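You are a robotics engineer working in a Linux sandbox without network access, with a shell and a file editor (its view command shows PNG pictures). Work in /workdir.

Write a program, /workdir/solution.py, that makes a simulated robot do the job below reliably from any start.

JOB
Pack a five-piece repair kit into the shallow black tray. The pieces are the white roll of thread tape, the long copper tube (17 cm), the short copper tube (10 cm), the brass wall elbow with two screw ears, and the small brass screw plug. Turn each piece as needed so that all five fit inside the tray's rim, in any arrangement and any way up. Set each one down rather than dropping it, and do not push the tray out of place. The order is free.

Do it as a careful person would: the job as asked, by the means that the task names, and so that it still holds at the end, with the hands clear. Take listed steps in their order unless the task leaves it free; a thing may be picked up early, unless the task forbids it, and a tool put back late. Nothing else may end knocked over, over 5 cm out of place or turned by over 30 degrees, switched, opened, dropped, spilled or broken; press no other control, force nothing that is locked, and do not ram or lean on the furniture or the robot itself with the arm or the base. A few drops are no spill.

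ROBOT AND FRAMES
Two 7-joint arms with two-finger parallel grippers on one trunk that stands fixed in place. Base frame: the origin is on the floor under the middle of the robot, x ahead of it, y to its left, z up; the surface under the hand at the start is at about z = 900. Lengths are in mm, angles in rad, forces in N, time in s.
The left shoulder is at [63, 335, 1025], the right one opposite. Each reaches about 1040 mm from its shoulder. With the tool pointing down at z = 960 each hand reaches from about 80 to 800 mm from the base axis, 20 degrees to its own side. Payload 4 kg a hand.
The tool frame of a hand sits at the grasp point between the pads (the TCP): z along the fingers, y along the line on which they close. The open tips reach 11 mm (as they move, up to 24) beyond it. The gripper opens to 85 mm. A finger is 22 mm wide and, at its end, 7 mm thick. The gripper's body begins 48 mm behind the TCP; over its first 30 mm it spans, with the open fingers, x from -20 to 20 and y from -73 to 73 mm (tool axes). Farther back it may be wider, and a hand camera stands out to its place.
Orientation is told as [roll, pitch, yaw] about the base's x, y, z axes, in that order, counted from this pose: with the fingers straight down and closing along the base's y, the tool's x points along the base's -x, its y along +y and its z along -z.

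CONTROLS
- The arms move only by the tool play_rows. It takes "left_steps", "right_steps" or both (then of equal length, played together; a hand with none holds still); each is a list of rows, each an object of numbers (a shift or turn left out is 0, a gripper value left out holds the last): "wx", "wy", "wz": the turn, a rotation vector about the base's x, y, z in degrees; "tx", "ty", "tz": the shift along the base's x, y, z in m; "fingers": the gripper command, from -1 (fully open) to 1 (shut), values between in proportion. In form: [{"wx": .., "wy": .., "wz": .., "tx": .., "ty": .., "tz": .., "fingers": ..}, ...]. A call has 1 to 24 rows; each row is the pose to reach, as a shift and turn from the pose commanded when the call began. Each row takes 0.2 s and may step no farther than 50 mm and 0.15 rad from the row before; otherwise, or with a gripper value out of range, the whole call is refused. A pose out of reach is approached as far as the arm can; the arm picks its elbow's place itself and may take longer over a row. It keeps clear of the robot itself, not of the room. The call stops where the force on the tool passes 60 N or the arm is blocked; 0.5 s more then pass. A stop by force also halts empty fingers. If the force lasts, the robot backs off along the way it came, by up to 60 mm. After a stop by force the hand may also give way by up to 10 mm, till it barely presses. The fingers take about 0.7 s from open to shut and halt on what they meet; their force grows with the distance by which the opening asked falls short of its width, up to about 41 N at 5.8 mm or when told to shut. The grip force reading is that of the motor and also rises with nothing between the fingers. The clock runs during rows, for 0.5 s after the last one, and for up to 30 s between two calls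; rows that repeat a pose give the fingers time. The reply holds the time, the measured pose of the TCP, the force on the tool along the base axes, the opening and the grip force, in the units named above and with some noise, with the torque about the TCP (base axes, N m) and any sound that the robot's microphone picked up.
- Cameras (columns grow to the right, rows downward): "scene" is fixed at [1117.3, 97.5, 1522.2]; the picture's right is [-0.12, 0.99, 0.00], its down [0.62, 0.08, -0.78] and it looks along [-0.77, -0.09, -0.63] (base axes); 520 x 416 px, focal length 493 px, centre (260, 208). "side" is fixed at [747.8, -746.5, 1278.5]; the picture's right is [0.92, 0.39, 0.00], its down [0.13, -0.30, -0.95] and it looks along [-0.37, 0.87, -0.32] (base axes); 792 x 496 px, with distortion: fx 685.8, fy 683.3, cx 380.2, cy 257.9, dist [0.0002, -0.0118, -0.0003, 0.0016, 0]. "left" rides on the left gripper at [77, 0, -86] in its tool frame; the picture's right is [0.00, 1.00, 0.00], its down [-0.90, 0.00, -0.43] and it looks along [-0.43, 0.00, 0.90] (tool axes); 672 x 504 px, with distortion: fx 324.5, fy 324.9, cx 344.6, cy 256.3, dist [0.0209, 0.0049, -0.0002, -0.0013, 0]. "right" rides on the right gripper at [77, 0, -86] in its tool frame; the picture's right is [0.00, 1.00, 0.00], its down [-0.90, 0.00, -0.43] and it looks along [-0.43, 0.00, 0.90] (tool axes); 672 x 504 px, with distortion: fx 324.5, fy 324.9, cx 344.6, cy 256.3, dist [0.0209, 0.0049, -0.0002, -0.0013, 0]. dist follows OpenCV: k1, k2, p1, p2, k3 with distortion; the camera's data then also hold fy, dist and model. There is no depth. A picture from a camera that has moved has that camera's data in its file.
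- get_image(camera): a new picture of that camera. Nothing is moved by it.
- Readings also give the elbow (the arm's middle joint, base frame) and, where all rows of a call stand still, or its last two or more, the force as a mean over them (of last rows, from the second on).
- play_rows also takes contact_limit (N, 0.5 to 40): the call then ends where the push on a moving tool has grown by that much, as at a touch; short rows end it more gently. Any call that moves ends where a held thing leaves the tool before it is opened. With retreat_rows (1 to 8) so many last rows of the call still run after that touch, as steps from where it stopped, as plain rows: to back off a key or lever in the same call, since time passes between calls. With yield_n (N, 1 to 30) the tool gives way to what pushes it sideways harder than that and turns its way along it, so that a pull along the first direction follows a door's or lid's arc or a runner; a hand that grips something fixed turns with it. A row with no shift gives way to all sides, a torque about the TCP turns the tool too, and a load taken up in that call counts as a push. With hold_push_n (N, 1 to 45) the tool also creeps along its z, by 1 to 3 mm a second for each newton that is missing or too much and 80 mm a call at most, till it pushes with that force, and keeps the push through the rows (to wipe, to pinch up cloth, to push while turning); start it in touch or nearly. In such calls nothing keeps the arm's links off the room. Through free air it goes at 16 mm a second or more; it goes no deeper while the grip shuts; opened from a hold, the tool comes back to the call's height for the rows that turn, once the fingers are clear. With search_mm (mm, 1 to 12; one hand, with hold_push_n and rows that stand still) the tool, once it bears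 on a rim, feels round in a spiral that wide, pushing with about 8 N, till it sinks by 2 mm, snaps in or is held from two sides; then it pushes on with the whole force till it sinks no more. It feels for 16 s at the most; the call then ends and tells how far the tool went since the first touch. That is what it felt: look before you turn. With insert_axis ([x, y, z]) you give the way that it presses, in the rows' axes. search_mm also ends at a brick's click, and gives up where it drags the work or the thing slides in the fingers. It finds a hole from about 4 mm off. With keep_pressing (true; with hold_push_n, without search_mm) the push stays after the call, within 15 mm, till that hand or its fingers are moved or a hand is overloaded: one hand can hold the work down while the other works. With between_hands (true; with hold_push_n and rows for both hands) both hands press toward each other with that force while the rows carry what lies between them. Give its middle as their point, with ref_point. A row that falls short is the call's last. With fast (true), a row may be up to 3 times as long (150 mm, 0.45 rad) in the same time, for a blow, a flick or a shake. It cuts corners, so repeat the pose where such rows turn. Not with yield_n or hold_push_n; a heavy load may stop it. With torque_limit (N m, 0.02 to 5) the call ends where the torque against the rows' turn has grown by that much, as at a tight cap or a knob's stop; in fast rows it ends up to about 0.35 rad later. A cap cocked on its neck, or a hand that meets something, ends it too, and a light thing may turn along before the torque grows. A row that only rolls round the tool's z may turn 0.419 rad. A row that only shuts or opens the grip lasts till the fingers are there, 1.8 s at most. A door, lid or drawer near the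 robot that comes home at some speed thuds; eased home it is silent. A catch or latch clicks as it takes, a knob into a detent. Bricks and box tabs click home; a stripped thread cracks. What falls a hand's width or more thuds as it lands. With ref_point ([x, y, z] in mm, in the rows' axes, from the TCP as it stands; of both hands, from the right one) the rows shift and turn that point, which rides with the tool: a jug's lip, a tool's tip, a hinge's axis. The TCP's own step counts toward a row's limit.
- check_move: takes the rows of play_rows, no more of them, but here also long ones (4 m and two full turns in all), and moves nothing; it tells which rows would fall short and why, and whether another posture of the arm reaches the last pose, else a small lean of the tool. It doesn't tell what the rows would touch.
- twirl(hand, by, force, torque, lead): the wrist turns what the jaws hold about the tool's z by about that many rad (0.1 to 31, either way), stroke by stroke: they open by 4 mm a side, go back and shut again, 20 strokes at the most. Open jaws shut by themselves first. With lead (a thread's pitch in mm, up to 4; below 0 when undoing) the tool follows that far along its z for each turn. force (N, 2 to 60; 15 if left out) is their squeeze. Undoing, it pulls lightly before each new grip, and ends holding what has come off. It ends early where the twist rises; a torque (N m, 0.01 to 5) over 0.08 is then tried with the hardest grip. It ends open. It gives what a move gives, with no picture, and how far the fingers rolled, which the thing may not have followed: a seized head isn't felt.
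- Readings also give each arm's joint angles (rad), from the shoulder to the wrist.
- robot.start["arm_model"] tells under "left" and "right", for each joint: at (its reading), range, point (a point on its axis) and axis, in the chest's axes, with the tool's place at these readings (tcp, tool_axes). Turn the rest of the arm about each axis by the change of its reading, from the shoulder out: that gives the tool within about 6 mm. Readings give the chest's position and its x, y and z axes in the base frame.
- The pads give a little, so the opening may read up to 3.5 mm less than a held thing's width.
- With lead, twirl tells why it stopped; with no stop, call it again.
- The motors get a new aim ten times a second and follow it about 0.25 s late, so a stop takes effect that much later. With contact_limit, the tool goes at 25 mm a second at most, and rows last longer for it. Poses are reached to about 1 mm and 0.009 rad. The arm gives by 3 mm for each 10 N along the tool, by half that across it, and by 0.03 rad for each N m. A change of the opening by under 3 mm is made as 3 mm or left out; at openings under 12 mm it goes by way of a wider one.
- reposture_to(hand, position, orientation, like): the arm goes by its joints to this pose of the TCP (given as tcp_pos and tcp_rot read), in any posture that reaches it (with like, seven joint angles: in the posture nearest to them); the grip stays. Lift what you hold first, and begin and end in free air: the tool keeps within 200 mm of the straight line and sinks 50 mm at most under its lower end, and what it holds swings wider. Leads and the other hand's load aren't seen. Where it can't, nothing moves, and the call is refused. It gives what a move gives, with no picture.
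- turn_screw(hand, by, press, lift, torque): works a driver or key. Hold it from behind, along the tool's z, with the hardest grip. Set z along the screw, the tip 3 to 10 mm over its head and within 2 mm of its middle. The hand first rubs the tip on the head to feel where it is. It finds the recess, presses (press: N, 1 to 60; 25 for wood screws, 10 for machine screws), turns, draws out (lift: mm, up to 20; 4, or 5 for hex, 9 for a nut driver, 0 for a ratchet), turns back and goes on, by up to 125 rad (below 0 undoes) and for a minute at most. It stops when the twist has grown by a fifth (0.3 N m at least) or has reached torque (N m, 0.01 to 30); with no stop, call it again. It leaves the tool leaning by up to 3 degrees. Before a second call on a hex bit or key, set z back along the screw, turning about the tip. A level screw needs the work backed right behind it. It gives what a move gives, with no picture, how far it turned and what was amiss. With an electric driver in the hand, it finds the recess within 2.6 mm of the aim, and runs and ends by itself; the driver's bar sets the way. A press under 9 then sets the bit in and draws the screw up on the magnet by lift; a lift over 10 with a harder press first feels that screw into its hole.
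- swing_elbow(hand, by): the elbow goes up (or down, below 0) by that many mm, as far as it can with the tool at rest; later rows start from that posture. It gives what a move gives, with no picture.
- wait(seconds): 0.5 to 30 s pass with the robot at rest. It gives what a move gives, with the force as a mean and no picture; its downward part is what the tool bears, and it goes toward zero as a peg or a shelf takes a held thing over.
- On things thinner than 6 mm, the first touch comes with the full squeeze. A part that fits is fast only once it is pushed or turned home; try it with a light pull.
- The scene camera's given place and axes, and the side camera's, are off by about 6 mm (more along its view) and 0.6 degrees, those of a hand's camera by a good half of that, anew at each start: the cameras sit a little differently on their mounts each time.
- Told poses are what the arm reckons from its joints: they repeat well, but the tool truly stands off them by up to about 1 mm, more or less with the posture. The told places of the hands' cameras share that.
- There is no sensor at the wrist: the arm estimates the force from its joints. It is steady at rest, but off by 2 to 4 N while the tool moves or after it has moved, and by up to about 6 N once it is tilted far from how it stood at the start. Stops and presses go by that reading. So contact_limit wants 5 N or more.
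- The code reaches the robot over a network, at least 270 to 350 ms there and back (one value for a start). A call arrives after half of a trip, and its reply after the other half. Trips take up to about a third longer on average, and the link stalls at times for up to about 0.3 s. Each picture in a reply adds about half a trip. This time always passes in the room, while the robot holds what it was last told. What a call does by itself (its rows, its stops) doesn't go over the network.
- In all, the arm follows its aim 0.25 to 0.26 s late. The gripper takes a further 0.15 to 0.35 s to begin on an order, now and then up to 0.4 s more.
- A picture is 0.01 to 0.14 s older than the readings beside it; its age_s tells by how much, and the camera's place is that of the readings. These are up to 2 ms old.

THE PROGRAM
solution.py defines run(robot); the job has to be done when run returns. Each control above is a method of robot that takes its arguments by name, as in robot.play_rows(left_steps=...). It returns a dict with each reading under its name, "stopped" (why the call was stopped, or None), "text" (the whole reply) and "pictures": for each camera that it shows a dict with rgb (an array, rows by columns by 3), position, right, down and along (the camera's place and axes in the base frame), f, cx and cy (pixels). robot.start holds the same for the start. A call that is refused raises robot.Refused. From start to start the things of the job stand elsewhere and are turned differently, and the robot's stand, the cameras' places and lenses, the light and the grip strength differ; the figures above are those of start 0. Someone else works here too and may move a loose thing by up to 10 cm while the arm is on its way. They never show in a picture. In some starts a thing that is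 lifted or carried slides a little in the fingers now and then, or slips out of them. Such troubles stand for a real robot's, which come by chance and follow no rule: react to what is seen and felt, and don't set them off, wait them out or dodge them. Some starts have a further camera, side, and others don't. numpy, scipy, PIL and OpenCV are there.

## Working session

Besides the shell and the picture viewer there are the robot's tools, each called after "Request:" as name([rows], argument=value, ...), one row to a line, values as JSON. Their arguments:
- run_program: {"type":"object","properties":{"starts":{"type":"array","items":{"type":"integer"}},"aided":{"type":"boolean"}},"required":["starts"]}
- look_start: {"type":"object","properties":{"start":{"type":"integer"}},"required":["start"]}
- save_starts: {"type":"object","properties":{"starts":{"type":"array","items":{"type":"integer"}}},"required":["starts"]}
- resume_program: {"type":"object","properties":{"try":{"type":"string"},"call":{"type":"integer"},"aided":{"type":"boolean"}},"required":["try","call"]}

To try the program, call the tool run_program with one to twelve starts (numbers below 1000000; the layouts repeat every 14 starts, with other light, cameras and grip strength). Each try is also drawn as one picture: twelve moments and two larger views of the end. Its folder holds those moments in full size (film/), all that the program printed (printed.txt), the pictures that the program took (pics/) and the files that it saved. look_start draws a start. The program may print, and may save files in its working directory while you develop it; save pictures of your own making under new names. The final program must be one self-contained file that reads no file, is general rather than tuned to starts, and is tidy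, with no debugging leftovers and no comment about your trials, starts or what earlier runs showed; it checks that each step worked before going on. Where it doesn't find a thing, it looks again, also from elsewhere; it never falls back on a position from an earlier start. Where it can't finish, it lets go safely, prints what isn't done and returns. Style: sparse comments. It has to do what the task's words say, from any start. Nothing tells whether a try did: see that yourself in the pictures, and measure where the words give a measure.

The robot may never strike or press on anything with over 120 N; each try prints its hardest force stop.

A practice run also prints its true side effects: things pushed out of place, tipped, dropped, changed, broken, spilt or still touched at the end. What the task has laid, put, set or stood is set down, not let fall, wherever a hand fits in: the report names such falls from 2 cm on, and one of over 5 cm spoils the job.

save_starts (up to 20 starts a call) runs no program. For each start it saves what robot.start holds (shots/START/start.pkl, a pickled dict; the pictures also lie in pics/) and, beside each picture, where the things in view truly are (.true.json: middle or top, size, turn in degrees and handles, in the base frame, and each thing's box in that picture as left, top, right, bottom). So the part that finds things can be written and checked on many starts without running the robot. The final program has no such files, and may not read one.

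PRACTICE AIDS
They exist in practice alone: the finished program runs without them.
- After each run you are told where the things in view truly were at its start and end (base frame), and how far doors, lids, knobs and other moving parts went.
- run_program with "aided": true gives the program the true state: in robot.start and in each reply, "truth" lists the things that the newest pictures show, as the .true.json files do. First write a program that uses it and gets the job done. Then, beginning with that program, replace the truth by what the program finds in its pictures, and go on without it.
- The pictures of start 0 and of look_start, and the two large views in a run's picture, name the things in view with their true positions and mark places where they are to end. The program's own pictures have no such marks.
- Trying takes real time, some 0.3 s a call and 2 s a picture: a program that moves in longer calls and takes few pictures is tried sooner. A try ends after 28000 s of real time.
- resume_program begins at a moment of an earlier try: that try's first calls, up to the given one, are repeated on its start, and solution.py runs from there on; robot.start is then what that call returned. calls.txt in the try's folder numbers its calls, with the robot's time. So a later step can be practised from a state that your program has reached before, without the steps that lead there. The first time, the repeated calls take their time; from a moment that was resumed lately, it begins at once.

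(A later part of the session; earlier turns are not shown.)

```bash
cd /workdir && ls && wc -l src/*.py debug.py && cat build.sh && cat src/a_head.py src/b_view.py
```

```text
build.sh
cam.py
data.py
debug.py
mont.py
off.py
pics
replay.py
runs
shots
sol.py
solution.py
src
start0
t1.py
t10.py
t11.py
t12.py
t13.py
t14.py
t15.py
t16.py
t2.py
t3.py
t4.py
t5.py
t6.py
t7.py
t8.py
t9.py
tab.py
tp.py
v1.py
v2.py
v3.py
v4.py
v5.py
xlib.py
  105 src/a_head.py
  219 src/b_view.py
  312 src/c_things.py
  175 src/d_world.py
  149 src/e_arm.py
  181 src/f_plan.py
  354 src/g_job.py
   81 debug.py
 1576 total
#!/bin/bash
cd /workdir; cat src/*.py > solution.py; [ "$1" = final ] || cat debug.py >> solution.py; python3 -c "import solution"
"""Pack the five pieces of the repair kit into the black tray.

Lengths are in mm, angles in rad. Poses of things are 4 x 4 matrices in the base frame.
"""
import functools
import itertools
from dataclasses import dataclass

import cv2
import numpy as np
from scipy.ndimage import binary_fill_holes
from scipy.optimize import least_squares, minimize
from scipy.spatial import ConvexHull, cKDTree
from scipy.spatial.transform import Rotation

NOMINAL_BENCH = 900.0
TOOL_DOWN = np.diag([-1.0, 1.0, -1.0])
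CAMERA, SIGHT = np.array([77.0, 0.0, -86.0]), np.array([-0.43, 0.0, 0.9])


class Setback(Exception):
    """A step didn't work out."""


# ---------------------------------------------------------------- geometry

def frame(position=(0, 0, 0), rotvec=(0, 0, 0)):
    pose = np.eye(4)
    pose[:3, :3] = cv2.Rodrigues(np.array(rotvec, float))[0]
    pose[:3, 3] = position
    return pose


def flat_frame(x, y, z, yaw):
    return frame((x, y, z), (0, 0, yaw))


def tool_frame(aim):
    """The tool's pose for (x, y, z, yaw, pitch); pitch leans the fingers to the camera's side."""
    pose = flat_frame(*aim[:4]) @ frame(rotvec=(0, aim[4], 0))
    pose[:3, :3] = pose[:3, :3] @ TOOL_DOWN
    return pose


def raised(aim, by):
    return aim + np.array([0, 0, by, 0, 0])


def moved(pose, points):
    return points @ pose[:3, :3].T + pose[:3, 3]


def heading(vector):
    return np.arctan2(vector[1], vector[0])


def wrapped(angle, period=2 * np.pi):
    return (angle + period / 2) % period - period / 2


def box(xs, ys, zs):
    return np.array(list(itertools.product(xs, ys, zs)), float)


def ring(radius, z, sides=24, phase=0.0):
    angles = phase + np.arange(sides) * 2 * np.pi / sides
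    return np.c_[radius * np.cos(angles), radius * np.sin(angles), np.full(sides, z)]


def prism(radius, z0, z1, sides=24, phase=0.0):
    return np.r_[ring(radius, z0, sides, phase), ring(radius, z1, sides, phase)]


def skin(parts, spacing):
    """Points spread over the surfaces of convex parts."""
    points = []
    for part in parts:
        for a, b, c in part[ConvexHull(part).simplices]:
            n = int(np.linalg.norm([b - a, c - a, c - b], axis=1).max() / spacing) + 1
            i, j = np.triu_indices(n + 1)
            points.append(a + np.outer(i, b - a) / n + np.outer(j - i, c - a) / n)
    points = np.concatenate(points)
    return points[np.unique(np.round(points / spacing * 1.5), axis=0, return_index=True)[1]]


def tip_depth(gap):
    """How far the fingertips reach beyond the TCP."""
    return np.sqrt(57.5 ** 2 - (gap / 2 - 5.5) ** 2) - 33.0


def finger_parts(gap):
    y, tip = gap / 2, tip_depth(gap)
    parts = [box((-11, 11), (y, y + 7), (tip - 38, tip)),
             box((-11, 11), (y, y + 13), (tip - 44, tip - 6)),
             np.r_[box((-14, 14), (y, y + 13), [tip - 39]), box((-14, 14), (y, y + 32), [tip - 47])],
             np.r_[box((-19, 19), (y, y + 32), [tip - 47]), box((-20, 20), (2, 66 + y / 6), (-80, -98))]]
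    return parts + [part * (1, -1, 1) for part in parts] + [box((-20, 20), (-38, 38), (-100, -49))]


@functools.lru_cache(None)
def hand_points(gap):
    wrist = [prism(40, -330, -98, 12), box((-56, -35), (-19, 19), (-126, -84)),
             box((35, 102), (-16, 16), (-126, -80)), box((30, 80), (-50, 50), (-180, -124))]
    fingers = finger_parts(gap)
    return np.r_[skin(fingers[:2] + fingers[4:6], 4.0), skin(fingers, 9.0), np.concatenate(fingers), skin(wrist, 18.0)]


# ---------------------------------------------------------------- pictures

class Grid:
    """A level raster; its rows run along x and its columns along y."""

    def __init__(self, low, high, cell):
        self.low, self.cell = np.array(low, float), cell
        self.shape = tuple(np.ceil((np.array(high) - self.low) / cell).astype(int))

    def to_world(self, cells):
        return self.low + np.asarray(cells) * self.cell

    def to_cells(self, points):
        return (points[..., :2] - self.low) / self.cell

    def index(self, points):
        return nearest_index(self.to_cells(points), self.shape)

    def paint(self, image, points, value):
        fill_hull(image, self.to_cells(points)[:, ::-1], float(value))


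def nearest_index(cells, shape):
    return tuple(np.clip(cells[..., k] + 0.5, 0, shape[k] - 1).astype(int) for k in (0, 1))


WORK_AREA = ((160, -800), (1100, 800))


class View:
    """A hand camera's picture, freed of distortion.

    fix is shared by all views of one arm: the arm's offset (3), the camera's shift (3) and turn (3).
    slack is this view's own shift and turn.
    """

    def __init__(self, picture, tool, gap, fix):
        self.told_tool, self.gap, self.fix, self.slack = tool, gap, fix, np.zeros(6)
        self.told = np.eye(4)
        self.told[:3] = np.array([picture[k] for k in ('right', 'down', 'along', 'position')]).T
        self.lens = np.array([[picture['f'], 0, picture['cx']],
                              [0, picture.get('fy', picture['f']), picture['cy']], [0, 0, 1]])
        dist = np.array(picture.get('dist', np.zeros(5)), float)
        self.shape = picture['rgb'].shape[:2]
        maps = cv2.initUndistortRectifyMap(self.lens, dist, None, self.lens, self.shape[::-1], cv2.CV_32FC1)
        self.rgb = cv2.remap(picture['rgb'], *maps, cv2.INTER_CUBIC, borderMode=cv2.BORDER_REPLICATE)
        self.gray = cv2.cvtColor(self.rgb, cv2.COLOR_RGB2GRAY).astype(np.float32)
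        self.soft = cv2.GaussianBlur(self.gray, (0, 0), 0.7)
        self.chroma = -np.diff(np.log(cv2.GaussianBlur(self.rgb.astype(np.float32), (0, 0), 0.7) + 10), axis=2)
        self.place()
        self.level = np.percentile(self.soft[self.clear], 80)

    def corrected(self, fix, slack):
        tool = frame(fix[:3]) @ self.told_tool @ frame(slack[:3], slack[3:])
        return tool, tool @ np.linalg.inv(self.told_tool) @ self.told @ frame(fix[3:6], fix[6:])

    def place(self):
        """Take over the corrections and mask the fingers."""
        self.tool, self.pose = self.corrected(self.fix, self.slack)
        self.matrix = self.lens @ np.linalg.inv(self.pose)[:3]
        hand = self.silhouette([moved(self.tool, part) for part in finger_parts(self.gap)])
        self.clear = cv2.dilate(hand, disc(3)) == 0
        self.clear[:4] = self.clear[-4:] = self.clear[:, :4] = self.clear[:, -4:] = False

    def project(self, points):
        pixels = moved(self.matrix, points)
        return pixels[:, :2] / np.maximum(pixels[:, 2:], 10.0)

    def rays(self, pixels):
        return np.c_[pixels, np.ones(len(pixels))] @ np.linalg.inv(self.lens).T

    def index(self, points):
        return nearest_index(self.project(points)[:, ::-1], self.shape)

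    def distance(self, points):
        return np.linalg.norm(points - self.pose[:3, 3], axis=-1)

    def silhouette(self, parts):
        mask = np.zeros(self.shape, np.uint8)
        for part in parts:
            fill_hull(mask, self.project(part), 1)
        return mask

    def from_above(self, image, grid, z, border=0):
        """The image as it falls on the level z."""
        cells = np.array([[0, grid.cell, grid.low[0]], [grid.cell, 0, grid.low[1]], [0, 0, z], [0, 0, 1]])
        return cv2.warpPerspective(image, self.matrix @ cells, grid.shape[::-1], borderValue=border,
                                   flags=cv2.INTER_LINEAR | cv2.WARP_INVERSE_MAP)

    def covers(self, grid, z):
        return self.from_above(self.clear.view(np.uint8), grid, z) > 0

    def texture(self, grid, z):
        """Fine detail on the level z, and where that is in sight."""
        image = self.from_above(self.soft, grid, z)
        detail = cv2.GaussianBlur(image, (0, 0), 0.7) - cv2.GaussianBlur(image, (0, 0), 2.5)
        return detail, cv2.erode(self.covers(grid, z).astype(np.uint8), disc(4)) > 0


def colour_cast(views):
    """The bench's chroma (log R/G, log G/B) in these views of one camera."""
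    grid = Grid(*WORK_AREA, 8.0)
    return np.median(np.concatenate([view.from_above(view.chroma, grid, NOMINAL_BENCH)[view.covers(grid, NOMINAL_BENCH)]
                                     for view in views]), axis=0)


def disc(radius):
    return cv2.getStructuringElement(cv2.MORPH_ELLIPSE, (2 * radius + 1, 2 * radius + 1))


def fill_hull(image, pixels, value):
    corners = np.round(np.clip(pixels, -20000, 20000) * 16).astype(np.int32)
    cv2.fillConvexPoly(image, cv2.convexHull(corners), value, shift=4)


def hit_level(camera, rays, z):
    rays = rays @ camera[:3, :3].T
    return camera[:3, 3] + rays * ((z - camera[2, 3]) / rays[:, 2:])


def match_texture(a, b, reach, half=14):
    """Cells of two (detail, in sight) rasters that show the same spots."""
    both = cv2.erode((a[1] & b[1]).astype(np.uint8), np.ones((2 * half + 1,) * 2), borderValue=0)
    edge = half + reach
    both[:edge] = both[-edge - 1:] = both[:, :edge] = both[:, -edge - 1:] = 0
    found = []
    for r, c in np.argwhere(both[::20, ::20]) * 20:
        fit = cv2.matchTemplate(b[0][r - edge:r + edge + 1, c - edge:c + edge + 1],
                                a[0][r - half:r + half + 1, c - half:c + half + 1], cv2.TM_CCOEFF_NORMED)
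        i, j = np.unravel_index(fit.argmax(), fit.shape)
        if fit[i, j] < 0.6 or not (0 < i < 2 * reach and 0 < j < 2 * reach):
            continue
        slope = np.array([fit[i + 1, j] - fit[i - 1, j], fit[i, j + 1] - fit[i, j - 1]]) / 2
        twist = (fit[i + 1, j + 1] + fit[i - 1, j - 1] - fit[i + 1, j - 1] - fit[i - 1, j + 1]) / 4
        curve = np.array([[2 * fit[i, j] - fit[i + 1, j] - fit[i - 1, j], -twist],
                          [-twist, 2 * fit[i, j] - fit[i, j + 1] - fit[i, j - 1]]])
        if np.linalg.eigvalsh(curve)[0] > 0.08:
            found.append([(r, c), (r + i - reach, c + j - reach) + np.linalg.solve(curve, slope)])
    return np.array(found).reshape(-1, 2, 2)


def calibrate(views, fixes):
    """Correct the arms and cameras until all views agree on the bench. Returns its height."""
    grid = Grid(*WORK_AREA, 1.25)
    arm_of = [next(k for k, fix in enumerate(fixes) if fix is view.fix) for view in views]
    spread = np.r_[np.tile([1.5, 1.5, 0.5, 3, 3, 3, 0.006, 0.006, 0.006], len(fixes)),
                   np.tile([0.4, 0.4, 0.4, 0.001, 0.001, 0.001], len(views)), 1.5]

    def unpack(x):
        x = x * spread
        return x[:9 * len(fixes)].reshape(-1, 9), x[9 * len(fixes):-1].reshape(-1, 6), NOMINAL_BENCH + x[-1]

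    def misfit(x):
        fix, slack, level = unpack(x)
        ends = np.empty((len(rays), 2))
        for view, arm, own, rows in zip(views, arm_of, slack, rows_of):
            ends[rows] = hit_level(view.corrected(fix[arm], own)[1], rays[rows], level)[:, :2]
        gaps = (ends[::2] - ends[1::2]).ravel() / tolerance
        return np.r_[np.sign(gaps) * np.sqrt(np.log1p(gaps ** 2)), x]

    state, bench = np.zeros(len(spread)), NOMINAL_BENCH
    for reach, tolerance in ((16, 2.0), (4, 0.5)):
        textures = [view.texture(grid, bench) for view in views]
        rays, source = [], []
        for pair in itertools.combinations(range(len(views)), 2):
            spots = grid.to_world(match_texture(textures[pair[0]], textures[pair[1]], reach))
            if len(spots) >= 8:
                spots = np.dstack([spots, np.full((len(spots), 2), bench)])[::len(spots) // 60 + 1]
                rays.append(np.hstack([views[k].rays(views[k].project(spots[:, n])) for n, k in enumerate(pair)]))
                source += pair * len(spots)
        if not rays:
            break
        rays = np.concatenate(rays).reshape(-1, 3)
        rows_of = [np.flatnonzero(np.array(source) == k) for k in range(len(views))]
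        state = least_squares(misfit, state, max_nfev=15, ftol=1e-4).x
        fix, slack, bench = unpack(state)
        for shared, new in zip(fixes, fix):
            shared[:] = new
        for view, own in zip(views, slack):
            view.slack = own
            view.place()
    return bench


def stereo_points(a, b):
    """Surface points seen in two views that were taken side by side."""
    if (b.pose[:3, 3] - a.pose[:3, 3]) @ a.pose[:3, 0] < 0:
        a, b = b, a
    base = b.pose[:3, 3] - a.pose[:3, 3]
    right = base / np.linalg.norm(base)
    down = np.cross(a.pose[:3, 2], right)
    down /= np.linalg.norm(down)
    axes = np.array([right, down, np.cross(right, down)])
    span = 144
    lens = a.lens + np.array([[0, 0, span], [0, 0, 0], [0, 0, 0]])
    size = (a.shape[1] + span, a.shape[0])
    details, masks = [], []
    for view in (a, b):
        warp = lens @ axes @ view.pose[:3, :3] @ np.linalg.inv(view.lens)
        image = cv2.warpPerspective(np.sqrt(view.gray), warp, size, borderMode=cv2.BORDER_REPLICATE)
        details.append(cv2.GaussianBlur(image, (0, 0), 0.7) - cv2.GaussianBlur(image, (0, 0), 3))
        masks.append(cv2.warpPerspective(view.clear.astype(np.uint8), warp, size, flags=cv2.INTER_NEAREST))
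    matcher = cv2.StereoSGBM_create(0, span, 5, 200, 2000, disp12MaxDiff=1, uniquenessRatio=10,
                                    speckleWindowSize=60, speckleRange=1, mode=cv2.STEREO_SGBM_MODE_HH4)
    shift = matcher.compute(*[np.clip(128 + 60 * d, 0, 255).astype(np.uint8) for d in details]) / np.float32(16)
    rows, columns = np.indices(shift.shape, np.float32)
    other, in_sight = [cv2.remap(image, columns - shift, rows, cv2.INTER_LINEAR) for image in (details[1], masks[1])]
    left, right = [cv2.Sobel(d, cv2.CV_32F, 1, 0, scale=1 / 8) for d in (details[0], other)]
    agreement = cv2.blur(left * right, (7, 7)) / (cv2.blur(left ** 2 + right ** 2, (7, 7)) / 2 + 1e-4)
    good = (shift > 4) & (masks[0] > 0) & (in_sight > 0) & (agreement > 0.6)
    finer = cv2.blur((left + right) * (other - details[0]), (7, 7)) / (cv2.blur((left + right) ** 2, (7, 7)) / 2 + 1e-4)
    shift += np.clip(finer, -0.5, 0.5)
    patches = np.where(good, shift * 16, -16).astype(np.int16)
    cv2.filterSpeckles(patches, -16, 120, 16)
    good = patches > 0
    rays = np.c_[columns[good], rows[good], np.ones(good.sum())] @ np.linalg.inv(lens).T
    return a.pose[:3, 3] + rays @ axes * (lens[0, 0] * np.linalg.norm(base) / shift[good])[:, None]
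```

```bash
cd /workdir && cat src/c_things.py
```

```text
# ---------------------------------------------------------------- the pieces and the tray

SLIDE = (0, 1, 5)
FREE = (0, 1, 2, 3, 4, 5)


def ramp(values, low, high):
    return np.clip((values - low) / (high - low), 0, 1)


def climb(score, pose, freedoms, step, size, rounds=2):
    """Raise score(pose) by those shifts (0-2) and turns (3-5) that freedoms names."""
    def varied(x):
        change = np.zeros(6)
        change[list(freedoms)] = x
        new = frame(pose[:3, 3] + change[:3], change[3:] / size)
        new[:3, :3] = new[:3, :3] @ pose[:3, :3]
        return new

    best = np.zeros(len(freedoms))
    for k in range(rounds):
        simplex = np.r_[[best], best + np.eye(len(best)) * step * (-0.5) ** k]
        best = minimize(lambda x: -score(varied(x)), best, method='Nelder-Mead',
                        options=dict(initial_simplex=simplex, xatol=step / 25, fatol=np.inf)).x
    return varied(best)


def template_peaks(image, grid, templates, count, apart):
    """The best (x, y, yaw) for templates, given as {yaw: kernel}."""
    responses = np.array([cv2.filter2D(image, -1, kernel, borderType=cv2.BORDER_CONSTANT)
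                          for kernel in templates.values()])
    best, peaks = responses.max(axis=0), []
    while len(peaks) < count and best.max() > 0:
        row, column = np.unravel_index(best.argmax(), best.shape)
        peaks.append((*grid.to_world((row, column)), list(templates)[responses[:, row, column].argmax()]))
        cv2.circle(best, (int(column), int(row)), int(apart / grid.cell), 0, -1)
    return peaks


def bar_template(length, width, yaw, border, cell):
    """Responds with 1 to a rectangle that has an empty border."""
    half = int((np.hypot(length, width) / 2 + 1.5 * border) / cell)
    x, y = np.mgrid[-half:half + 1, -half:half + 1] * cell
    outside = np.maximum(np.abs(x * np.cos(yaw) + y * np.sin(yaw)) - length / 2,
                         np.abs(y * np.cos(yaw) - x * np.sin(yaw)) - width / 2)
    inner, outer = (outside < 0) & (outside > -2 * border), (outside >= 0) & (outside < border)
    return (inner / inner.sum() - outer / outer.sum()).astype(np.float32)


def mosaic(views, images, grid, z):
    weights = [view.covers(grid, z) for view in views]
    total = sum(view.from_above(image, grid, z) * weight for view, image, weight in zip(views, images, weights))
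    return (total / np.maximum(sum(weights), 1)).astype(np.float32)


class Piece:
    """A rigid piece made of convex parts. Its origin is its centre of mass.

    pose is where it was last known to be; found tells that it is still believed to be there,
    and seen that it has been looked at since it was last let go.
    """
    grip_offsets = (0,)
    beyond_ends = ()

    def __init__(self, name, parts, centre=(0, 0, 0)):
        self.name = name
        self.parts = [part - centre for part in parts]
        self.corners = np.concatenate(self.parts)
        self.points = np.r_[self.corners, skin(self.parts, 2.0)]
        self.sparse = np.r_[self.corners, skin(self.parts, 4.0)]
        self.size = np.linalg.norm(self.corners, axis=1).max()
        self.rests = [np.eye(4)]
        self.pose, self.found, self.seen, self.leans = None, False, False, False
        self.set_down, self.tries = False, 0

    def height_of_origin(self, pose):
        return -(self.corners @ pose[2, :3]).min()

    def laid(self, rest, x, y, yaw, support):
        return flat_frame(x, y, support + self.height_of_origin(rest), yaw) @ rest

    def parts_at(self, pose):
        return [moved(pose, part) for part in self.parts]

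    def draw(self, view, pose, corner, shape):
        mask = np.zeros(shape, np.uint8)
        for part in self.parts_at(pose):
            fill_hull(mask, view.project(part) - corner, 1)
        return mask


class Evidence:
    """What some views show round a piece's likely pose; the pixels of other pieces don't count."""

    def __init__(self, piece, views, pose, others=()):
        self.piece, self.windows = piece, []
        points, ranked = moved(pose, piece.sparse), []
        for view in views:
            taken = view.silhouette([part for other in others for part in other.parts_at(other.pose)])
            counts = view.clear & (cv2.dilate(taken, disc(2)) == 0)
            share, scale = counts[view.index(points)].mean(), view.lens[0, 0] / view.distance(pose[:3, 3])
            if share > 0.2 and scale > 0.5:
                ranked.append((share, scale, counts, view))
        ranked = sorted(ranked, key=lambda entry: -entry[0] ** 3 * entry[1])[:4]
        self.in_sight, self.scale = ranked[0][:2] if ranked else (0.0, 0.0)
        for _, scale, counts, view in ranked:
            rows, columns = view.index(points)
            corner = np.maximum(np.array([columns.min(), rows.min()]) - int(30 * scale), 0)
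            window = np.s_[corner[1]:rows.max() + int(30 * scale), corner[0]:columns.max() + int(30 * scale)]
            counts = counts[window].astype(np.float32)
            self.windows.append((view, corner, piece.colour(view, window, pose).astype(np.float32) * counts, counts, scale))

    def overlap(self, pose, border=None):
        """Intersection over union of outline and colour, within border mm of the outline."""
        common = union = 1e-6
        for view, corner, match, counts, scale in self.windows:
            mask = self.piece.draw(view, pose, corner, match.shape)
            near = None if border is None else cv2.dilate(mask, disc(int(border * scale)))
            both = masked_sum(match, mask)
            common += both
            union += masked_sum(counts, mask) + masked_sum(match, near) - both
        return common / union if union > 20 else 0.0

    def quality(self, pose):
        """The overlap, less the colour found where the piece has to have ended."""
        surplus = [np.mean([sample(match, view.project(moved(pose, end)) - corner).mean()
                            for view, corner, match, *_ in self.windows] or [0]) for end in self.piece.beyond_ends]
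        return self.overlap(pose, border=8) - 0.5 * max(surplus, default=0)

    def coverage(self, pose):
        """The share of the outline that has the piece's colour."""
        masks = [(self.piece.draw(view, pose, corner, match.shape), match, counts)
                 for view, corner, match, counts, _ in self.windows]
        return sum(masked_sum(match, mask) for mask, match, _ in masks) \
            / (sum(masked_sum(counts, mask) for mask, _, counts in masks) + 1)

    def fit(self, pose, freedoms=SLIDE, step=3.0, rounds=2):
        def agreement(candidate):
            masks = [self.piece.draw(view, candidate, corner, match.shape) for view, corner, match, *_ in self.windows]
            return sum(masked_sum(gain, mask) for gain, mask in zip(gains, masks))

        gains = [2 * match - counts for _, _, match, counts, _ in self.windows]
        return climb(agreement, pose, freedoms, step, self.piece.size, rounds)


def masked_sum(image, mask):
    return float(image.sum()) if mask is None else cv2.mean(image, mask)[0] * cv2.countNonZero(mask)


class Tube(Piece):
    grip_offsets = (0, -25, 25)

    def __init__(self, name, length):
        super().__init__(name, [prism(8, -length / 2, length / 2, 16)[:, [2, 0, 1]]])
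        self.length = length
        self.beyond_ends = [box(side * (length / 2 + np.arange(10, 26, 4)), (-3, 0, 3), [0]) for side in (-1, 1)]

    @staticmethod
    def colour(view, window=np.s_[:], pose=None):
        red, yellow = np.moveaxis(view.chroma[window], 2, 0)
        match = ramp(red - 0.3 * np.sqrt(np.maximum(yellow, 0.04)), -0.015, 0.03) \
            * ramp(yellow + 0.1 * red, -0.04, 0.0) * ramp(red, 0.7, 0.55)
        brightest = cv2.dilate(view.soft[window] * (match > 0.5), np.ones((31, 31)))
        shine = view.soft[window] / np.maximum(brightest, 0.7 * view.level)
        match = (match * ramp(shine, 0.14, 0.21)).astype(np.float32)
        return np.maximum(match, cv2.morphologyEx(match, cv2.MORPH_CLOSE, disc(4)) * ramp(shine, 0.7, 0.9))

    def guesses(self, views, grid, bench):
        templates = {yaw: bar_template(self.length, 16, yaw, 8, grid.cell) for yaw in np.arange(36) * np.pi / 36}
        image = mosaic(views, [self.colour(view) for view in views], grid, bench + 10)
        return template_peaks(image, grid, templates, 4, 20)


class Brass(Piece):
    def __init__(self, name, parts, centre, width):
        super().__init__(name, parts, centre)
        self.width = width
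        self.rests = resting_poses(self.corners)

    @staticmethod
    def colour(view, window=np.s_[:], pose=None):
        red, yellow = np.moveaxis(view.chroma[window], 2, 0)
        match = ramp(yellow * np.minimum(view.soft[window] / view.level, 1), 0.07, 0.15) \
            * ramp(0.3 * np.sqrt(np.abs(yellow)) - red, -0.03, 0.01)
        return np.maximum(match, binary_fill_holes(match > 0.5) & (match <= 0.5))

    def guesses(self, views, grid, bench):
        templates = {0.0: bar_template(self.width, self.width, 0, self.width / 2, grid.cell)}
        image = mosaic(views, [self.colour(view) for view in views], grid, bench + 14)
        return template_peaks(image, grid, templates, 4, 20)


def resting_poses(points):
    """The turns that lay a body stably on a face of its hull; the first leaves it upright."""
    hull = ConvexHull(points)
    downs = [np.array([0.0, 0.0, -1.0])]
    for face in hull.equations[np.argsort(-hull.equations[:, 3])]:
        down = face[:3]
        below_centre = -face[3] * down
        stable = (hull.equations[:, :3] @ below_centre + hull.equations[:, 3]).max() < 0.01
        if stable and max(down @ known for known in downs) < np.cos(0.45):
            downs.append(down)
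    return [frame(rotvec=Rotation.align_vectors([(0, 0, -1)], [down])[0].as_rotvec()) for down in downs]


class Tape(Piece):
    """Seen by its white upper face."""

    def __init__(self, name):
        super().__init__(name, [prism(26.3, -7.5, 7.5, 32)])
        self.circles = ring(25, 7.5, 48), ring(11.5, 7.5), ring(18, 7.5)

    def draw(self, view, pose, corner, shape):
        mask = np.zeros(shape, np.uint8)
        for circle, value in zip(self.circles, (1, 0)):
            fill_hull(mask, view.project(moved(pose, circle)) - corner, value)
        return mask

    def colour(self, view, window, pose):
        levels = sample(view.soft * view.clear, view.project(moved(pose, self.circles[2])))
        shaded, white, lit = np.maximum(np.percentile(levels, (15, 70, 90)), 1.0)
        low, high = max(shaded, 0.78 * white), min(lit, 1.12 * white)
        return ramp(view.soft[window], 0.85 * low, 0.95 * low) * ramp(view.soft[window], 1.15 * high, 1.05 * high) \
            * ramp(np.abs(view.chroma[window]).max(axis=2), 0.2, 0.12)

    def guesses(self, views, grid, bench):
        radius = np.hypot(*np.mgrid[-16:17, -16:17]) * grid.cell
        zones = (radius > 14) & (radius < 23), radius < 9, (radius > 27) & (radius < 32)
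        image = mosaic(views, [view.soft for view in views], grid, bench + 16)
        face, hole, around = [cv2.filter2D(image, -1, (zone / zone.sum()).astype(np.float32)) for zone in zones]
        darkest = cv2.erode(cv2.blur(image, (2, 2)), zones[0].astype(np.uint8))
        response = np.minimum(face - hole, face - around) - 0.5 * (face - darkest) + 20
        return template_peaks(response, grid, {0.0: np.ones((1, 1))}, 4, 20)


def sample(image, pixels):
    return cv2.remap(image, pixels[None].astype(np.float32), None, cv2.INTER_LINEAR)[0]


def make_pieces():
    ears = np.r_[prism(7.6, 0, 3.5, 16) + (22, 0, 0), prism(7.6, 0, 3.5, 16) - (22, 0, 0)]
    boss = np.r_[ring(10, 1), ring(13.5, 25)]
    socket = prism(9.7, 0, 26, 16)[:, [0, 2, 1]] + (0, 0, 11.5)
    hexagon = prism(16, 25, 31.5, 6, np.pi / 2)
    elbow = Brass('elbow', [ears, boss, socket, hexagon], (0, 2.5, 14), 36)
    plug = Brass('plug', [prism(9.5, 0, 14), box((-6.5, 6.5), (-6.5, 6.5), (14, 26))], (0, 0, 11.4), 20)
    return [Tube('long tube', 170), Tube('short tube', 100), Tape('tape'), elbow, plug]


class Tray:
    """Its origin is the middle of its underside, with x along the long side."""
    INNER, LIP, OUTER = np.array([95.0, 57.5]), np.array([97.9, 60.4]), np.array([102.0, 64.5])
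    FLOOR, RIM = 4.0, 22.0

    def __init__(self):
        self.pose, self.found = None, False
        along = [np.arange(-half + 10, half - 9, 3.0) for half in self.LIP]
        self.lip = np.array([(u, side * self.LIP[1], self.RIM) for side in (-1, 1) for u in along[0]]
                            + [(side * self.LIP[0], v, self.RIM) for side in (-1, 1) for v in along[1]])
        self.outward = np.c_[np.trunc(self.lip[:, :2] / self.LIP), np.zeros(len(self.lip))]

    def beyond_wall(self, points):
        """How far points lie outside the floor's edge."""
        corner = np.abs(moved(np.linalg.inv(self.pose), np.atleast_2d(points))[:, :2]) - (self.INNER - 4)
        return np.linalg.norm(np.maximum(corner, 0), axis=1) + np.minimum(corner.max(axis=1), 0) - 4

    def steps(self, view, pose, offsets):
        """Per lip point: the rises in brightness between probes that lie offsets outside it, and if they show."""
        pixels = view.project(moved(pose, np.concatenate([self.lip + self.outward * k for k in offsets])))
        levels = np.log(sample(view.soft, pixels).reshape(len(offsets), -1) + 8)
        in_sight = sample(view.clear.view(np.uint8), pixels).reshape(len(offsets), -1).all(axis=0)
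        return np.tanh(2.5 * np.diff(levels, axis=0)) * in_sight, in_sight

    def fit(self, views, pose, reach):
        """The pose refined within reach, the contrast of its rim and the share of that in sight."""
        def rim_contrast(candidate, probes=(-0.9, 0.9, 3.2, 5.0)):
            lip, top, outer = np.hstack([self.steps(view, candidate, probes)[0] for view in views])
            return np.sum(lip - np.abs(top) + 0.5 * outer + np.maximum(np.minimum(lip, outer), 0))

        def rough_contrast(candidate):
            return rim_contrast(candidate, (-1.3, 2, 2, 5.4))

        def lip_contrast(candidate):
            return sum(self.steps(view, candidate, (-0.7, 0.7))[0].sum() for view in views)

        def sharpened(start):
            for axis in np.eye(3)[:2]:
                start = max((start @ frame(axis * shift) for shift in np.arange(-4, 4.1, 0.8)), key=rim_contrast)
            return climb(rim_contrast, start, SLIDE, 0.6, 100.0, rounds=1)

        shares = np.array([self.steps(view, pose, (0,))[1].mean() for view in views])
        offsets = np.array([np.linalg.norm(view.pose[:2, 3] - pose[:2, 3]) for view in views])
        best = np.argsort(offsets / 500 - shares)[:4]
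        views = [views[k] for k in best]
        if reach:
            shifts = np.arange(-reach, reach + 1, 2.0)
            starts = sorted((pose @ flat_frame(u, v, 0, turn * reach / 300)
                             for u in shifts for v in shifts for turn in (-1, 0, 1)), key=rough_contrast)[-3:]
            starts = [pose] + [climb(rough_contrast, start, SLIDE, 1.0, 100.0) for start in starts]
            pose = max(map(sharpened, starts), key=rim_contrast)
        near = moved(pose, self.lip)
        pose = climb(lambda p: lip_contrast(p) - 2 * np.mean((moved(p, self.lip) - near) ** 2), pose, SLIDE, 0.6, 100.0)
        return pose, rough_contrast(pose) / max(shares[best].sum() * len(self.lip), 30), shares.max()

    def guesses(self, views, bench):
        grid = Grid(*WORK_AREA, 4.0)
        darkness = [ramp(view.soft / view.level, 0.65, 0.35) for view in views]
        templates = {yaw: bar_template(*2 * self.OUTER, yaw, 14, grid.cell) for yaw in np.arange(60) * np.pi / 60}
        peaks = template_peaks(mosaic(views, darkness, grid, bench + 18), grid, templates, 4, 25)
        return [flat_frame(x, y, bench, yaw) for x, y, yaw in peaks]
```

```bash
cd /workdir && cat src/d_world.py src/e_arm.py
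```

```text
# ---------------------------------------------------------------- what is known of the bench

GOOD_MATCH, GOOD_RIM = 0.68, 0.7


class World:
    """The pieces, the tray, a cloud of points on all else that stands there, and where bare bench was seen."""

    def __init__(self):
        self.pieces, self.tray, self.bench = make_pieces(), Tray(), NOMINAL_BENCH
        self.held = None
        self.cloud = np.empty((0, 3))
        self.grid = Grid(*WORK_AREA, 4.0)
        self.bare = np.zeros(self.grid.shape, np.uint8)

    def others(self, piece=None):
        return [other for other in self.pieces if other.found and other not in (piece, self.held)]

    def over_tray(self, point):
        return self.tray.found and self.tray.beyond_wall(point)[0] < 0

    def support(self, point):
        return self.bench + Tray.FLOOR * self.over_tray(point)

    def is_inside(self, piece):
        return piece.found and piece.seen and self.tray.found and not piece.leans \
            and self.tray.beyond_wall(moved(piece.pose, piece.corners)).max() < 3.5

    def take_in(self, pairs, more_views=()):
        """Bring everything up to date with some stereo pairs."""
        views = [view for pair in pairs for view in pair] + list(more_views)
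        self.find_tray(views)
        for piece in self.pieces:
            if piece.found and piece is not self.held:
                self.follow(piece, views)
        for piece in self.pieces:
            if not piece.found and piece is not self.held:
                self.search(piece, views)
        for pair in pairs:
            self.scan(*pair)
        self.forget_points_on_known_things()

    def scan(self, a, b):
        points = stereo_points(a, b)
        for view in (a, b):
            depth = np.zeros(view.shape, np.float32)
            depth[view.index(points)] = view.distance(points)
            depth = cv2.morphologyEx(depth, cv2.MORPH_CLOSE, disc(2))
            self.cloud = self.cloud[depth[view.index(self.cloud)] < view.distance(self.cloud) - 8]
        points = points[((points[:, :2] > WORK_AREA[0]) & (points[:, :2] < WORK_AREA[1])).all(axis=1)]
        height = points[:, 2] - self.bench
        noise = 3 + (a.distance(points) / 180) ** 2
        self.bare[self.grid.index(points[np.abs(height) < 4])] = 1
        known = [part for piece in self.others() for part in piece.parts_at(piece.pose)]
        if self.tray.found:
            known.append(moved(self.tray.pose, box(*np.outer(Tray.OUTER, (-1, 1)), (0, Tray.RIM))))
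        fringe = np.any([cv2.dilate(view.silhouette(known), disc(8))[view.index(points)] for view in (a, b)], axis=0)
        points = np.r_[self.cloud, points[(height > np.where(fringe, 55, noise)) & (height < 260)]]
        points = points[np.unique(np.round(points / 1.5) @ (1, 1e3, 1e7), return_index=True)[1]]
        self.cloud = points[cKDTree(points).query(points, 8)[0][:, -1] < 5]

    def forget_points_on_known_things(self):
        grid = Grid(*WORK_AREA, 2.0)
        self.cloud = self.cloud[cv2.dilate(self.known_heights(grid), disc(3))[grid.index(self.cloud)] == 0]
        self.bare[self.known_heights(self.grid) > 0] = 1

    def find_tray(self, views):
        tray = self.tray
        if tray.found:
            pose, contrast, in_sight = tray.fit(views, tray.pose, 4)
            if in_sight < 0.8 or min(view.distance(pose[:3, 3]) for view in views) > 400:
                return
            tray.found = contrast > GOOD_RIM
        if not tray.found:
            fits = [tray.fit(views, guess, 8) for guess in tray.guesses(views, self.bench)]
            pose, contrast, _ = max((fit for fit in fits if fit[2] > 0.6), key=lambda fit: fit[1], default=(None, 0, 0))
            tray.found = contrast > GOOD_RIM
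            if tray.found and tray.pose is not None and pose[:3, 0] @ tray.pose[:3, 0] < 0:
                pose = pose @ flat_frame(0, 0, 0, np.pi)
        if tray.found:
            tray.pose = pose

    def follow(self, piece, views):
        evidence = Evidence(piece, views, piece.pose, self.others(piece))
        if evidence.in_sight > 0.75 and evidence.scale > 1.0:
            quality, pose, leans = self.match(piece, evidence, piece.pose)
            piece.found = quality > GOOD_MATCH
            if piece.found:
                piece.pose, piece.leans, piece.seen = pose, leans, True

    def search(self, piece, views):
        matches = []
        for x, y, yaw in piece.guesses(views, Grid(*WORK_AREA, 2.0), self.bench):
            guess = piece.laid(piece.rests[0], x, y, yaw, self.support((x, y, 0)))
            evidence = Evidence(piece, views, guess, self.others(piece))
            if evidence.in_sight > 0.5:
                pose = self.match(piece, evidence, guess)[1]
                evidence = Evidence(piece, views, pose, self.others(piece))
                if evidence.in_sight > 0.5:
                    matches.append(self.match(piece, evidence, pose))
        quality, pose, leans = max(matches, key=lambda match: match[0], default=(0, None, False))
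        if quality > GOOD_MATCH:
            piece.pose, piece.leans, piece.found, piece.seen = pose, leans, True, True

    def match(self, piece, evidence, near):
        """The quality and pose of the best fit round a pose, and whether the piece leans or lies on something."""
        x, y, yaw, support = *near[:2, 3], heading(near[:, 0]), self.support(near[:3, 3])
        turns = np.arange(24) * np.pi / 12 if len(piece.rests) > 1 else [0]
        groups = [[piece.laid(rest, x, y, yaw + turn, support) for turn in turns] for rest in piece.rests]
        upright = sorted(groups[0], key=evidence.overlap)[-2:]
        fallen = sorted(sum(groups[1:], []), key=evidence.overlap)[-5:]
        flat = max((evidence.fit(pose) for pose in upright + fallen),
                   key=lambda pose: evidence.quality(pose) + 0.04 * (pose[2, 2] > 0.99))
        quality = evidence.quality(flat)
        if 0.35 < quality < 0.88 and len(evidence.windows) > 1:
            free = max((evidence.fit(pose, FREE, 6.0, rounds=3) for pose in (flat, near)), key=evidence.quality)
            clearance = free[2, 3] - piece.height_of_origin(free) - support
            if evidence.quality(free) > quality + 0.06 and clearance > -4 and free[2, 3] > flat[2, 3] + 3 \
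                    and self.has_prop(piece, free, support):
                return evidence.quality(free), free, True
        return quality, flat, False

    def has_prop(self, piece, pose, support):
        """Whether anything stands under the piece that it could lean on."""
        grid = Grid(pose[:2, 3] - 110, pose[:2, 3] + 110, 1.0)
        return self.bench + self.heights(grid, piece)[grid.index(moved(pose, piece.sparse))].max() > support + 5

    def known_heights(self, grid, without=None, reserved=()):
        heights = np.zeros(grid.shape, np.float32)
        if self.tray.pose is not None:
            for half, height in ((Tray.OUTER, Tray.RIM), (Tray.INNER - grid.cell, Tray.FLOOR)):
                grid.paint(heights, moved(self.tray.pose, box(*np.outer(half, (-1, 1)), [0])), height)
        parts = [part for piece in self.others(without) for part in piece.parts_at(piece.pose)]
        for part in sorted(parts + list(reserved), key=lambda part: part[:, 2].max()):
            grid.paint(heights, part, part[:, 2].max() - self.bench)
        return heights

    def heights(self, grid, without=None, reserved=()):
        """The height over the bench of all that stands on it."""
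        heights = self.known_heights(grid, without, reserved)
        np.maximum.at(heights, grid.index(self.cloud), self.cloud[:, 2] - self.bench)
        heights[[0, -1]] = heights[:, [0, -1]] = 0
        return heights

    def ground(self):
        return cv2.morphologyEx(self.bare, cv2.MORPH_CLOSE, disc(3)) > 0

    def ceiling(self):
        """How high a thing has to pass over each spot. What wasn't seen is taken to be as high as its surroundings."""
        heights = self.heights(self.grid)
        heights = np.where(self.ground(), heights, cv2.dilate(heights, disc(8)))
        return self.bench + np.maximum(cv2.dilate(heights, disc(4)) + 16, 32)


class Relief:
    """The sideways room at every height round a spot."""
    LEVELS = np.r_[np.arange(5, 60, 3), np.arange(60, 270, 15)]

    def __init__(self, world, centre, without, reach=220, cell=1.0, ground_only=False, reserved=()):
        self.grid, self.bench = Grid(centre[:2] - reach, centre[:2] + reach, cell), world.bench
        heights = world.heights(self.grid, without, reserved)
        if ground_only:
            spots = self.grid.to_world(np.moveaxis(np.indices(self.grid.shape), 0, 2))
            heights = np.maximum(heights, 20 * ~world.ground()[world.grid.index(spots)])
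        self.top = self.bench + heights.max() + 20
        self.room = cell * np.minimum([cv2.distanceTransform((heights <= level).view(np.uint8), cv2.DIST_L2, 5)
                                       for level in self.LEVELS], 100)

    def clearance(self, points, shifts=np.zeros((1, 2))):
        """The least room round these points, for each level shift of them."""
        points = points[points[:, 2] < self.top]
        level = np.maximum(np.searchsorted(self.LEVELS, points[:, 2] - self.bench - 2) - 1, 0)
        return self.room[(level, *self.grid.index(points[:, :2] + shifts[:, None]))].min(axis=1, initial=100)


# ---------------------------------------------------------------- the arms

class Arm:
    """Moves by aims (x, y, z, yaw, pitch), with the yaw counted through as the wrist turns."""
    UPPER, FOREARM, HAND = 420.8, 314.3, 309.5

    def __init__(self, robot, name):
        self.robot, self.name, self.side = robot, name, 1 if name == 'left' else -1
        self.reading = robot.start
        self.shoulder = robot.start['chest position'] + np.dot(robot.start['arm_model'][name]['point'][1],
                                                               robot.start['chest axes'])
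        self.fix, self.cast = np.zeros(9), np.zeros(2)
        self.missed = []

    def read(self, name):
        return np.array(self.reading[f'{self.name}_{name}'])

    @property
    def gap(self):
        return float(self.read('finger_gap'))

    @property
    def told_tool(self):
        return frame(self.read('tcp_pos'), Rotation.from_euler('xyz', self.read('tcp_rot')).as_rotvec()) \
            @ frame(rotvec=(0, np.pi, 0))

    @property
    def aim(self):
        position, (_, pitch, yaw) = self.read('tcp_pos') + self.fix[:3], self.read('tcp_rot')
        rough = self.middle_yaw(position) - self.side * self.read('joint angles')[6]
        return np.r_[position, rough + wrapped(yaw - rough), pitch]

    def middle_yaw(self, position):
        return heading(position[:3] - self.shoulder) + self.side * np.pi

    def unwound(self, aim):
        middle = self.middle_yaw(aim)
        return np.r_[aim[:3], middle + wrapped(aim[3] - middle), aim[4]]

    def slack(self, aim):
        """Roughly how far inside its limits the arm is at an aim, in mm."""
        pointing = np.array([-np.cos(aim[3]) * np.sin(aim[4]), -np.sin(aim[3]) * np.sin(aim[4]), -np.cos(aim[4])])
        wrist = aim[:3] - self.HAND * pointing - self.shoulder
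        stretch = np.linalg.norm(wrist)
        bend = np.arccos(np.clip((self.FOREARM ** 2 + stretch ** 2 - self.UPPER ** 2) / (2 * self.FOREARM * stretch), -1, 1))
        slope = np.arcsin(wrist[2] / stretch) - bend
        forearm = np.r_[np.cos(slope) * wrist[:2] / np.linalg.norm(wrist[:2]), np.sin(slope)]
        if any(np.linalg.norm((aim - missed) * (1, 1, 0.2, 60, 100)) < 25 for missed in self.missed):
            return -1.0
        return min(718 - stretch, stretch - 300, 200 * (1.98 - np.arccos(np.clip(forearm @ pointing, -1, 1))),
                   100 * (np.pi - 0.45 - abs(aim[3] - self.middle_yaw(aim))))

    def row(self, aim, gap):
        start, goal = self.told_tool, tool_frame(aim)
        shift = (goal[:3, 3] - self.fix[:3] - start[:3, 3]) / 1000
        turn = Rotation.from_matrix(goal[:3, :3] @ start[:3, :3].T).as_rotvec(degrees=True)
        if turn[2] * (aim[3] - self.aim[3]) < -90:
            turn *= 1 - 360 / np.linalg.norm(turn)
        row = dict(zip(('tx', 'ty', 'tz', 'wx', 'wy', 'wz'), map(float, np.r_[shift, turn])))
        return row if gap is None else dict(row, **self.fingers(gap))

    @staticmethod
    def fingers(gap):
        return {'fingers': float(np.clip(1 - gap / 42.5, -1, 1))}

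    def play(self, rows, **options):
        self.reading = self.robot.play_rows(**{f'{self.name}_steps': rows}, **options)
        return self.reading['stopped']

    def reaches(self, aims):
        """Whether the arm, from its present posture, gets through these aims."""
        chosen = np.unique(np.linspace(0, len(aims) - 1, 24).round().astype(int))
        rows = [self.row(aims[k], None) for k in chosen]
        return 'fall short' not in self.robot.check_move(**{f'{self.name}_steps': rows})['text']

    def fresh_posture(self):
        """Keep the tool's pose, but bring the joints near the middles of their ranges."""
        aim = self.aim
        like = [-self.side * heading(aim[:3] - self.shoulder), 0.3, 0, 1.4, 0, 1.6, self.side * (self.middle_yaw(aim) - aim[3])]
        self.reading = self.robot.reposture_to(hand=self.name, position=self.read('tcp_pos').tolist(),
                                               orientation=self.read('tcp_rot').tolist(), like=list(map(float, like)))

    def follow(self, aims, gap=None):
        """Go through aims that lie a row apart."""
        for k in range(0, len(aims), 22):
            if self.play([self.row(aim, gap) for aim in aims[k:k + 22]]):
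                raise Setback(f"the {self.name} arm stopped: {self.reading['stopped']}")
            if np.linalg.norm((self.aim - aims[k:k + 22][-1]) * (1, 1, 1, 100, 100)) > 7:
                self.missed.append(aims[-1])
                raise Setback(f'the {self.name} arm fell short')

    def go(self, aim, gap=None, step=30.0):
        self.follow(spaced([self.aim, aim], step)[1:], gap)

    def rise_and_follow(self, aims, gap=None):
        """The fingers move only once the hand is up at the first aim."""
        if aims[0, 2] > self.aim[2] + 2:
            self.go(aims[0], step=15.0)
        self.follow(aims[1:], gap)

    def feel_down(self, aim, slow):
        """Line up over an aim and sink to it, the last slow mm gently, or to a touch. Returns the height left."""
        for _ in range(4):
            before = self.aim
            over, near = raised(aim, before[2] - aim[2]), raised(aim, min(slow, before[2] - aim[2]))
            aims = [*spaced([before, over, near], 4.5)[1:], *spaced([near, aim], 2.1)[1:]]
            touched = self.play([self.row(each, None) for each in aims[:24]], contact_limit=5)
            left = self.aim[2] - aim[2]
            if left < 2.5 or (touched and (left < slow - 4 or before[2] - self.aim[2] < 2)):
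                break
        return left

    def set_fingers(self, gap):
        self.play([self.fingers(gap)])

    def holds(self, width):
        return width - 6 < self.gap < width + 4

    def view_of(self, picture):
        view = View(picture, self.told_tool, self.gap, self.fix)
        view.chroma -= self.cast
        return view

    def look(self):
        return self.view_of(self.robot.get_image(camera=self.name)['pictures'][self.name])

    def look_twice(self):
        """A stereo pair; the second picture is taken BASELINE further along the tool's y."""
        first = self.look()
        self.go(aside(self.aim, BASELINE))
        return first, self.look()


BASELINE = 50.0


def aside(aim, by):
    return aim + by * np.array([-np.sin(aim[3]), np.cos(aim[3]), 0, 0, 0])


def spaced(corners, step):
    """Aims along straight lines, at most step mm and a matching turn apart."""
    aims = [corners[0]]
    for a, b in zip(corners, corners[1:]):
        count = int(max(np.linalg.norm((b - a)[:3]) / step, np.linalg.norm((b - a)[3:]) / min(0.02 + step / 200, 0.13))) + 1
        aims += list(np.linspace(a, b, count + 1)[1:])
    return np.array(aims)
```

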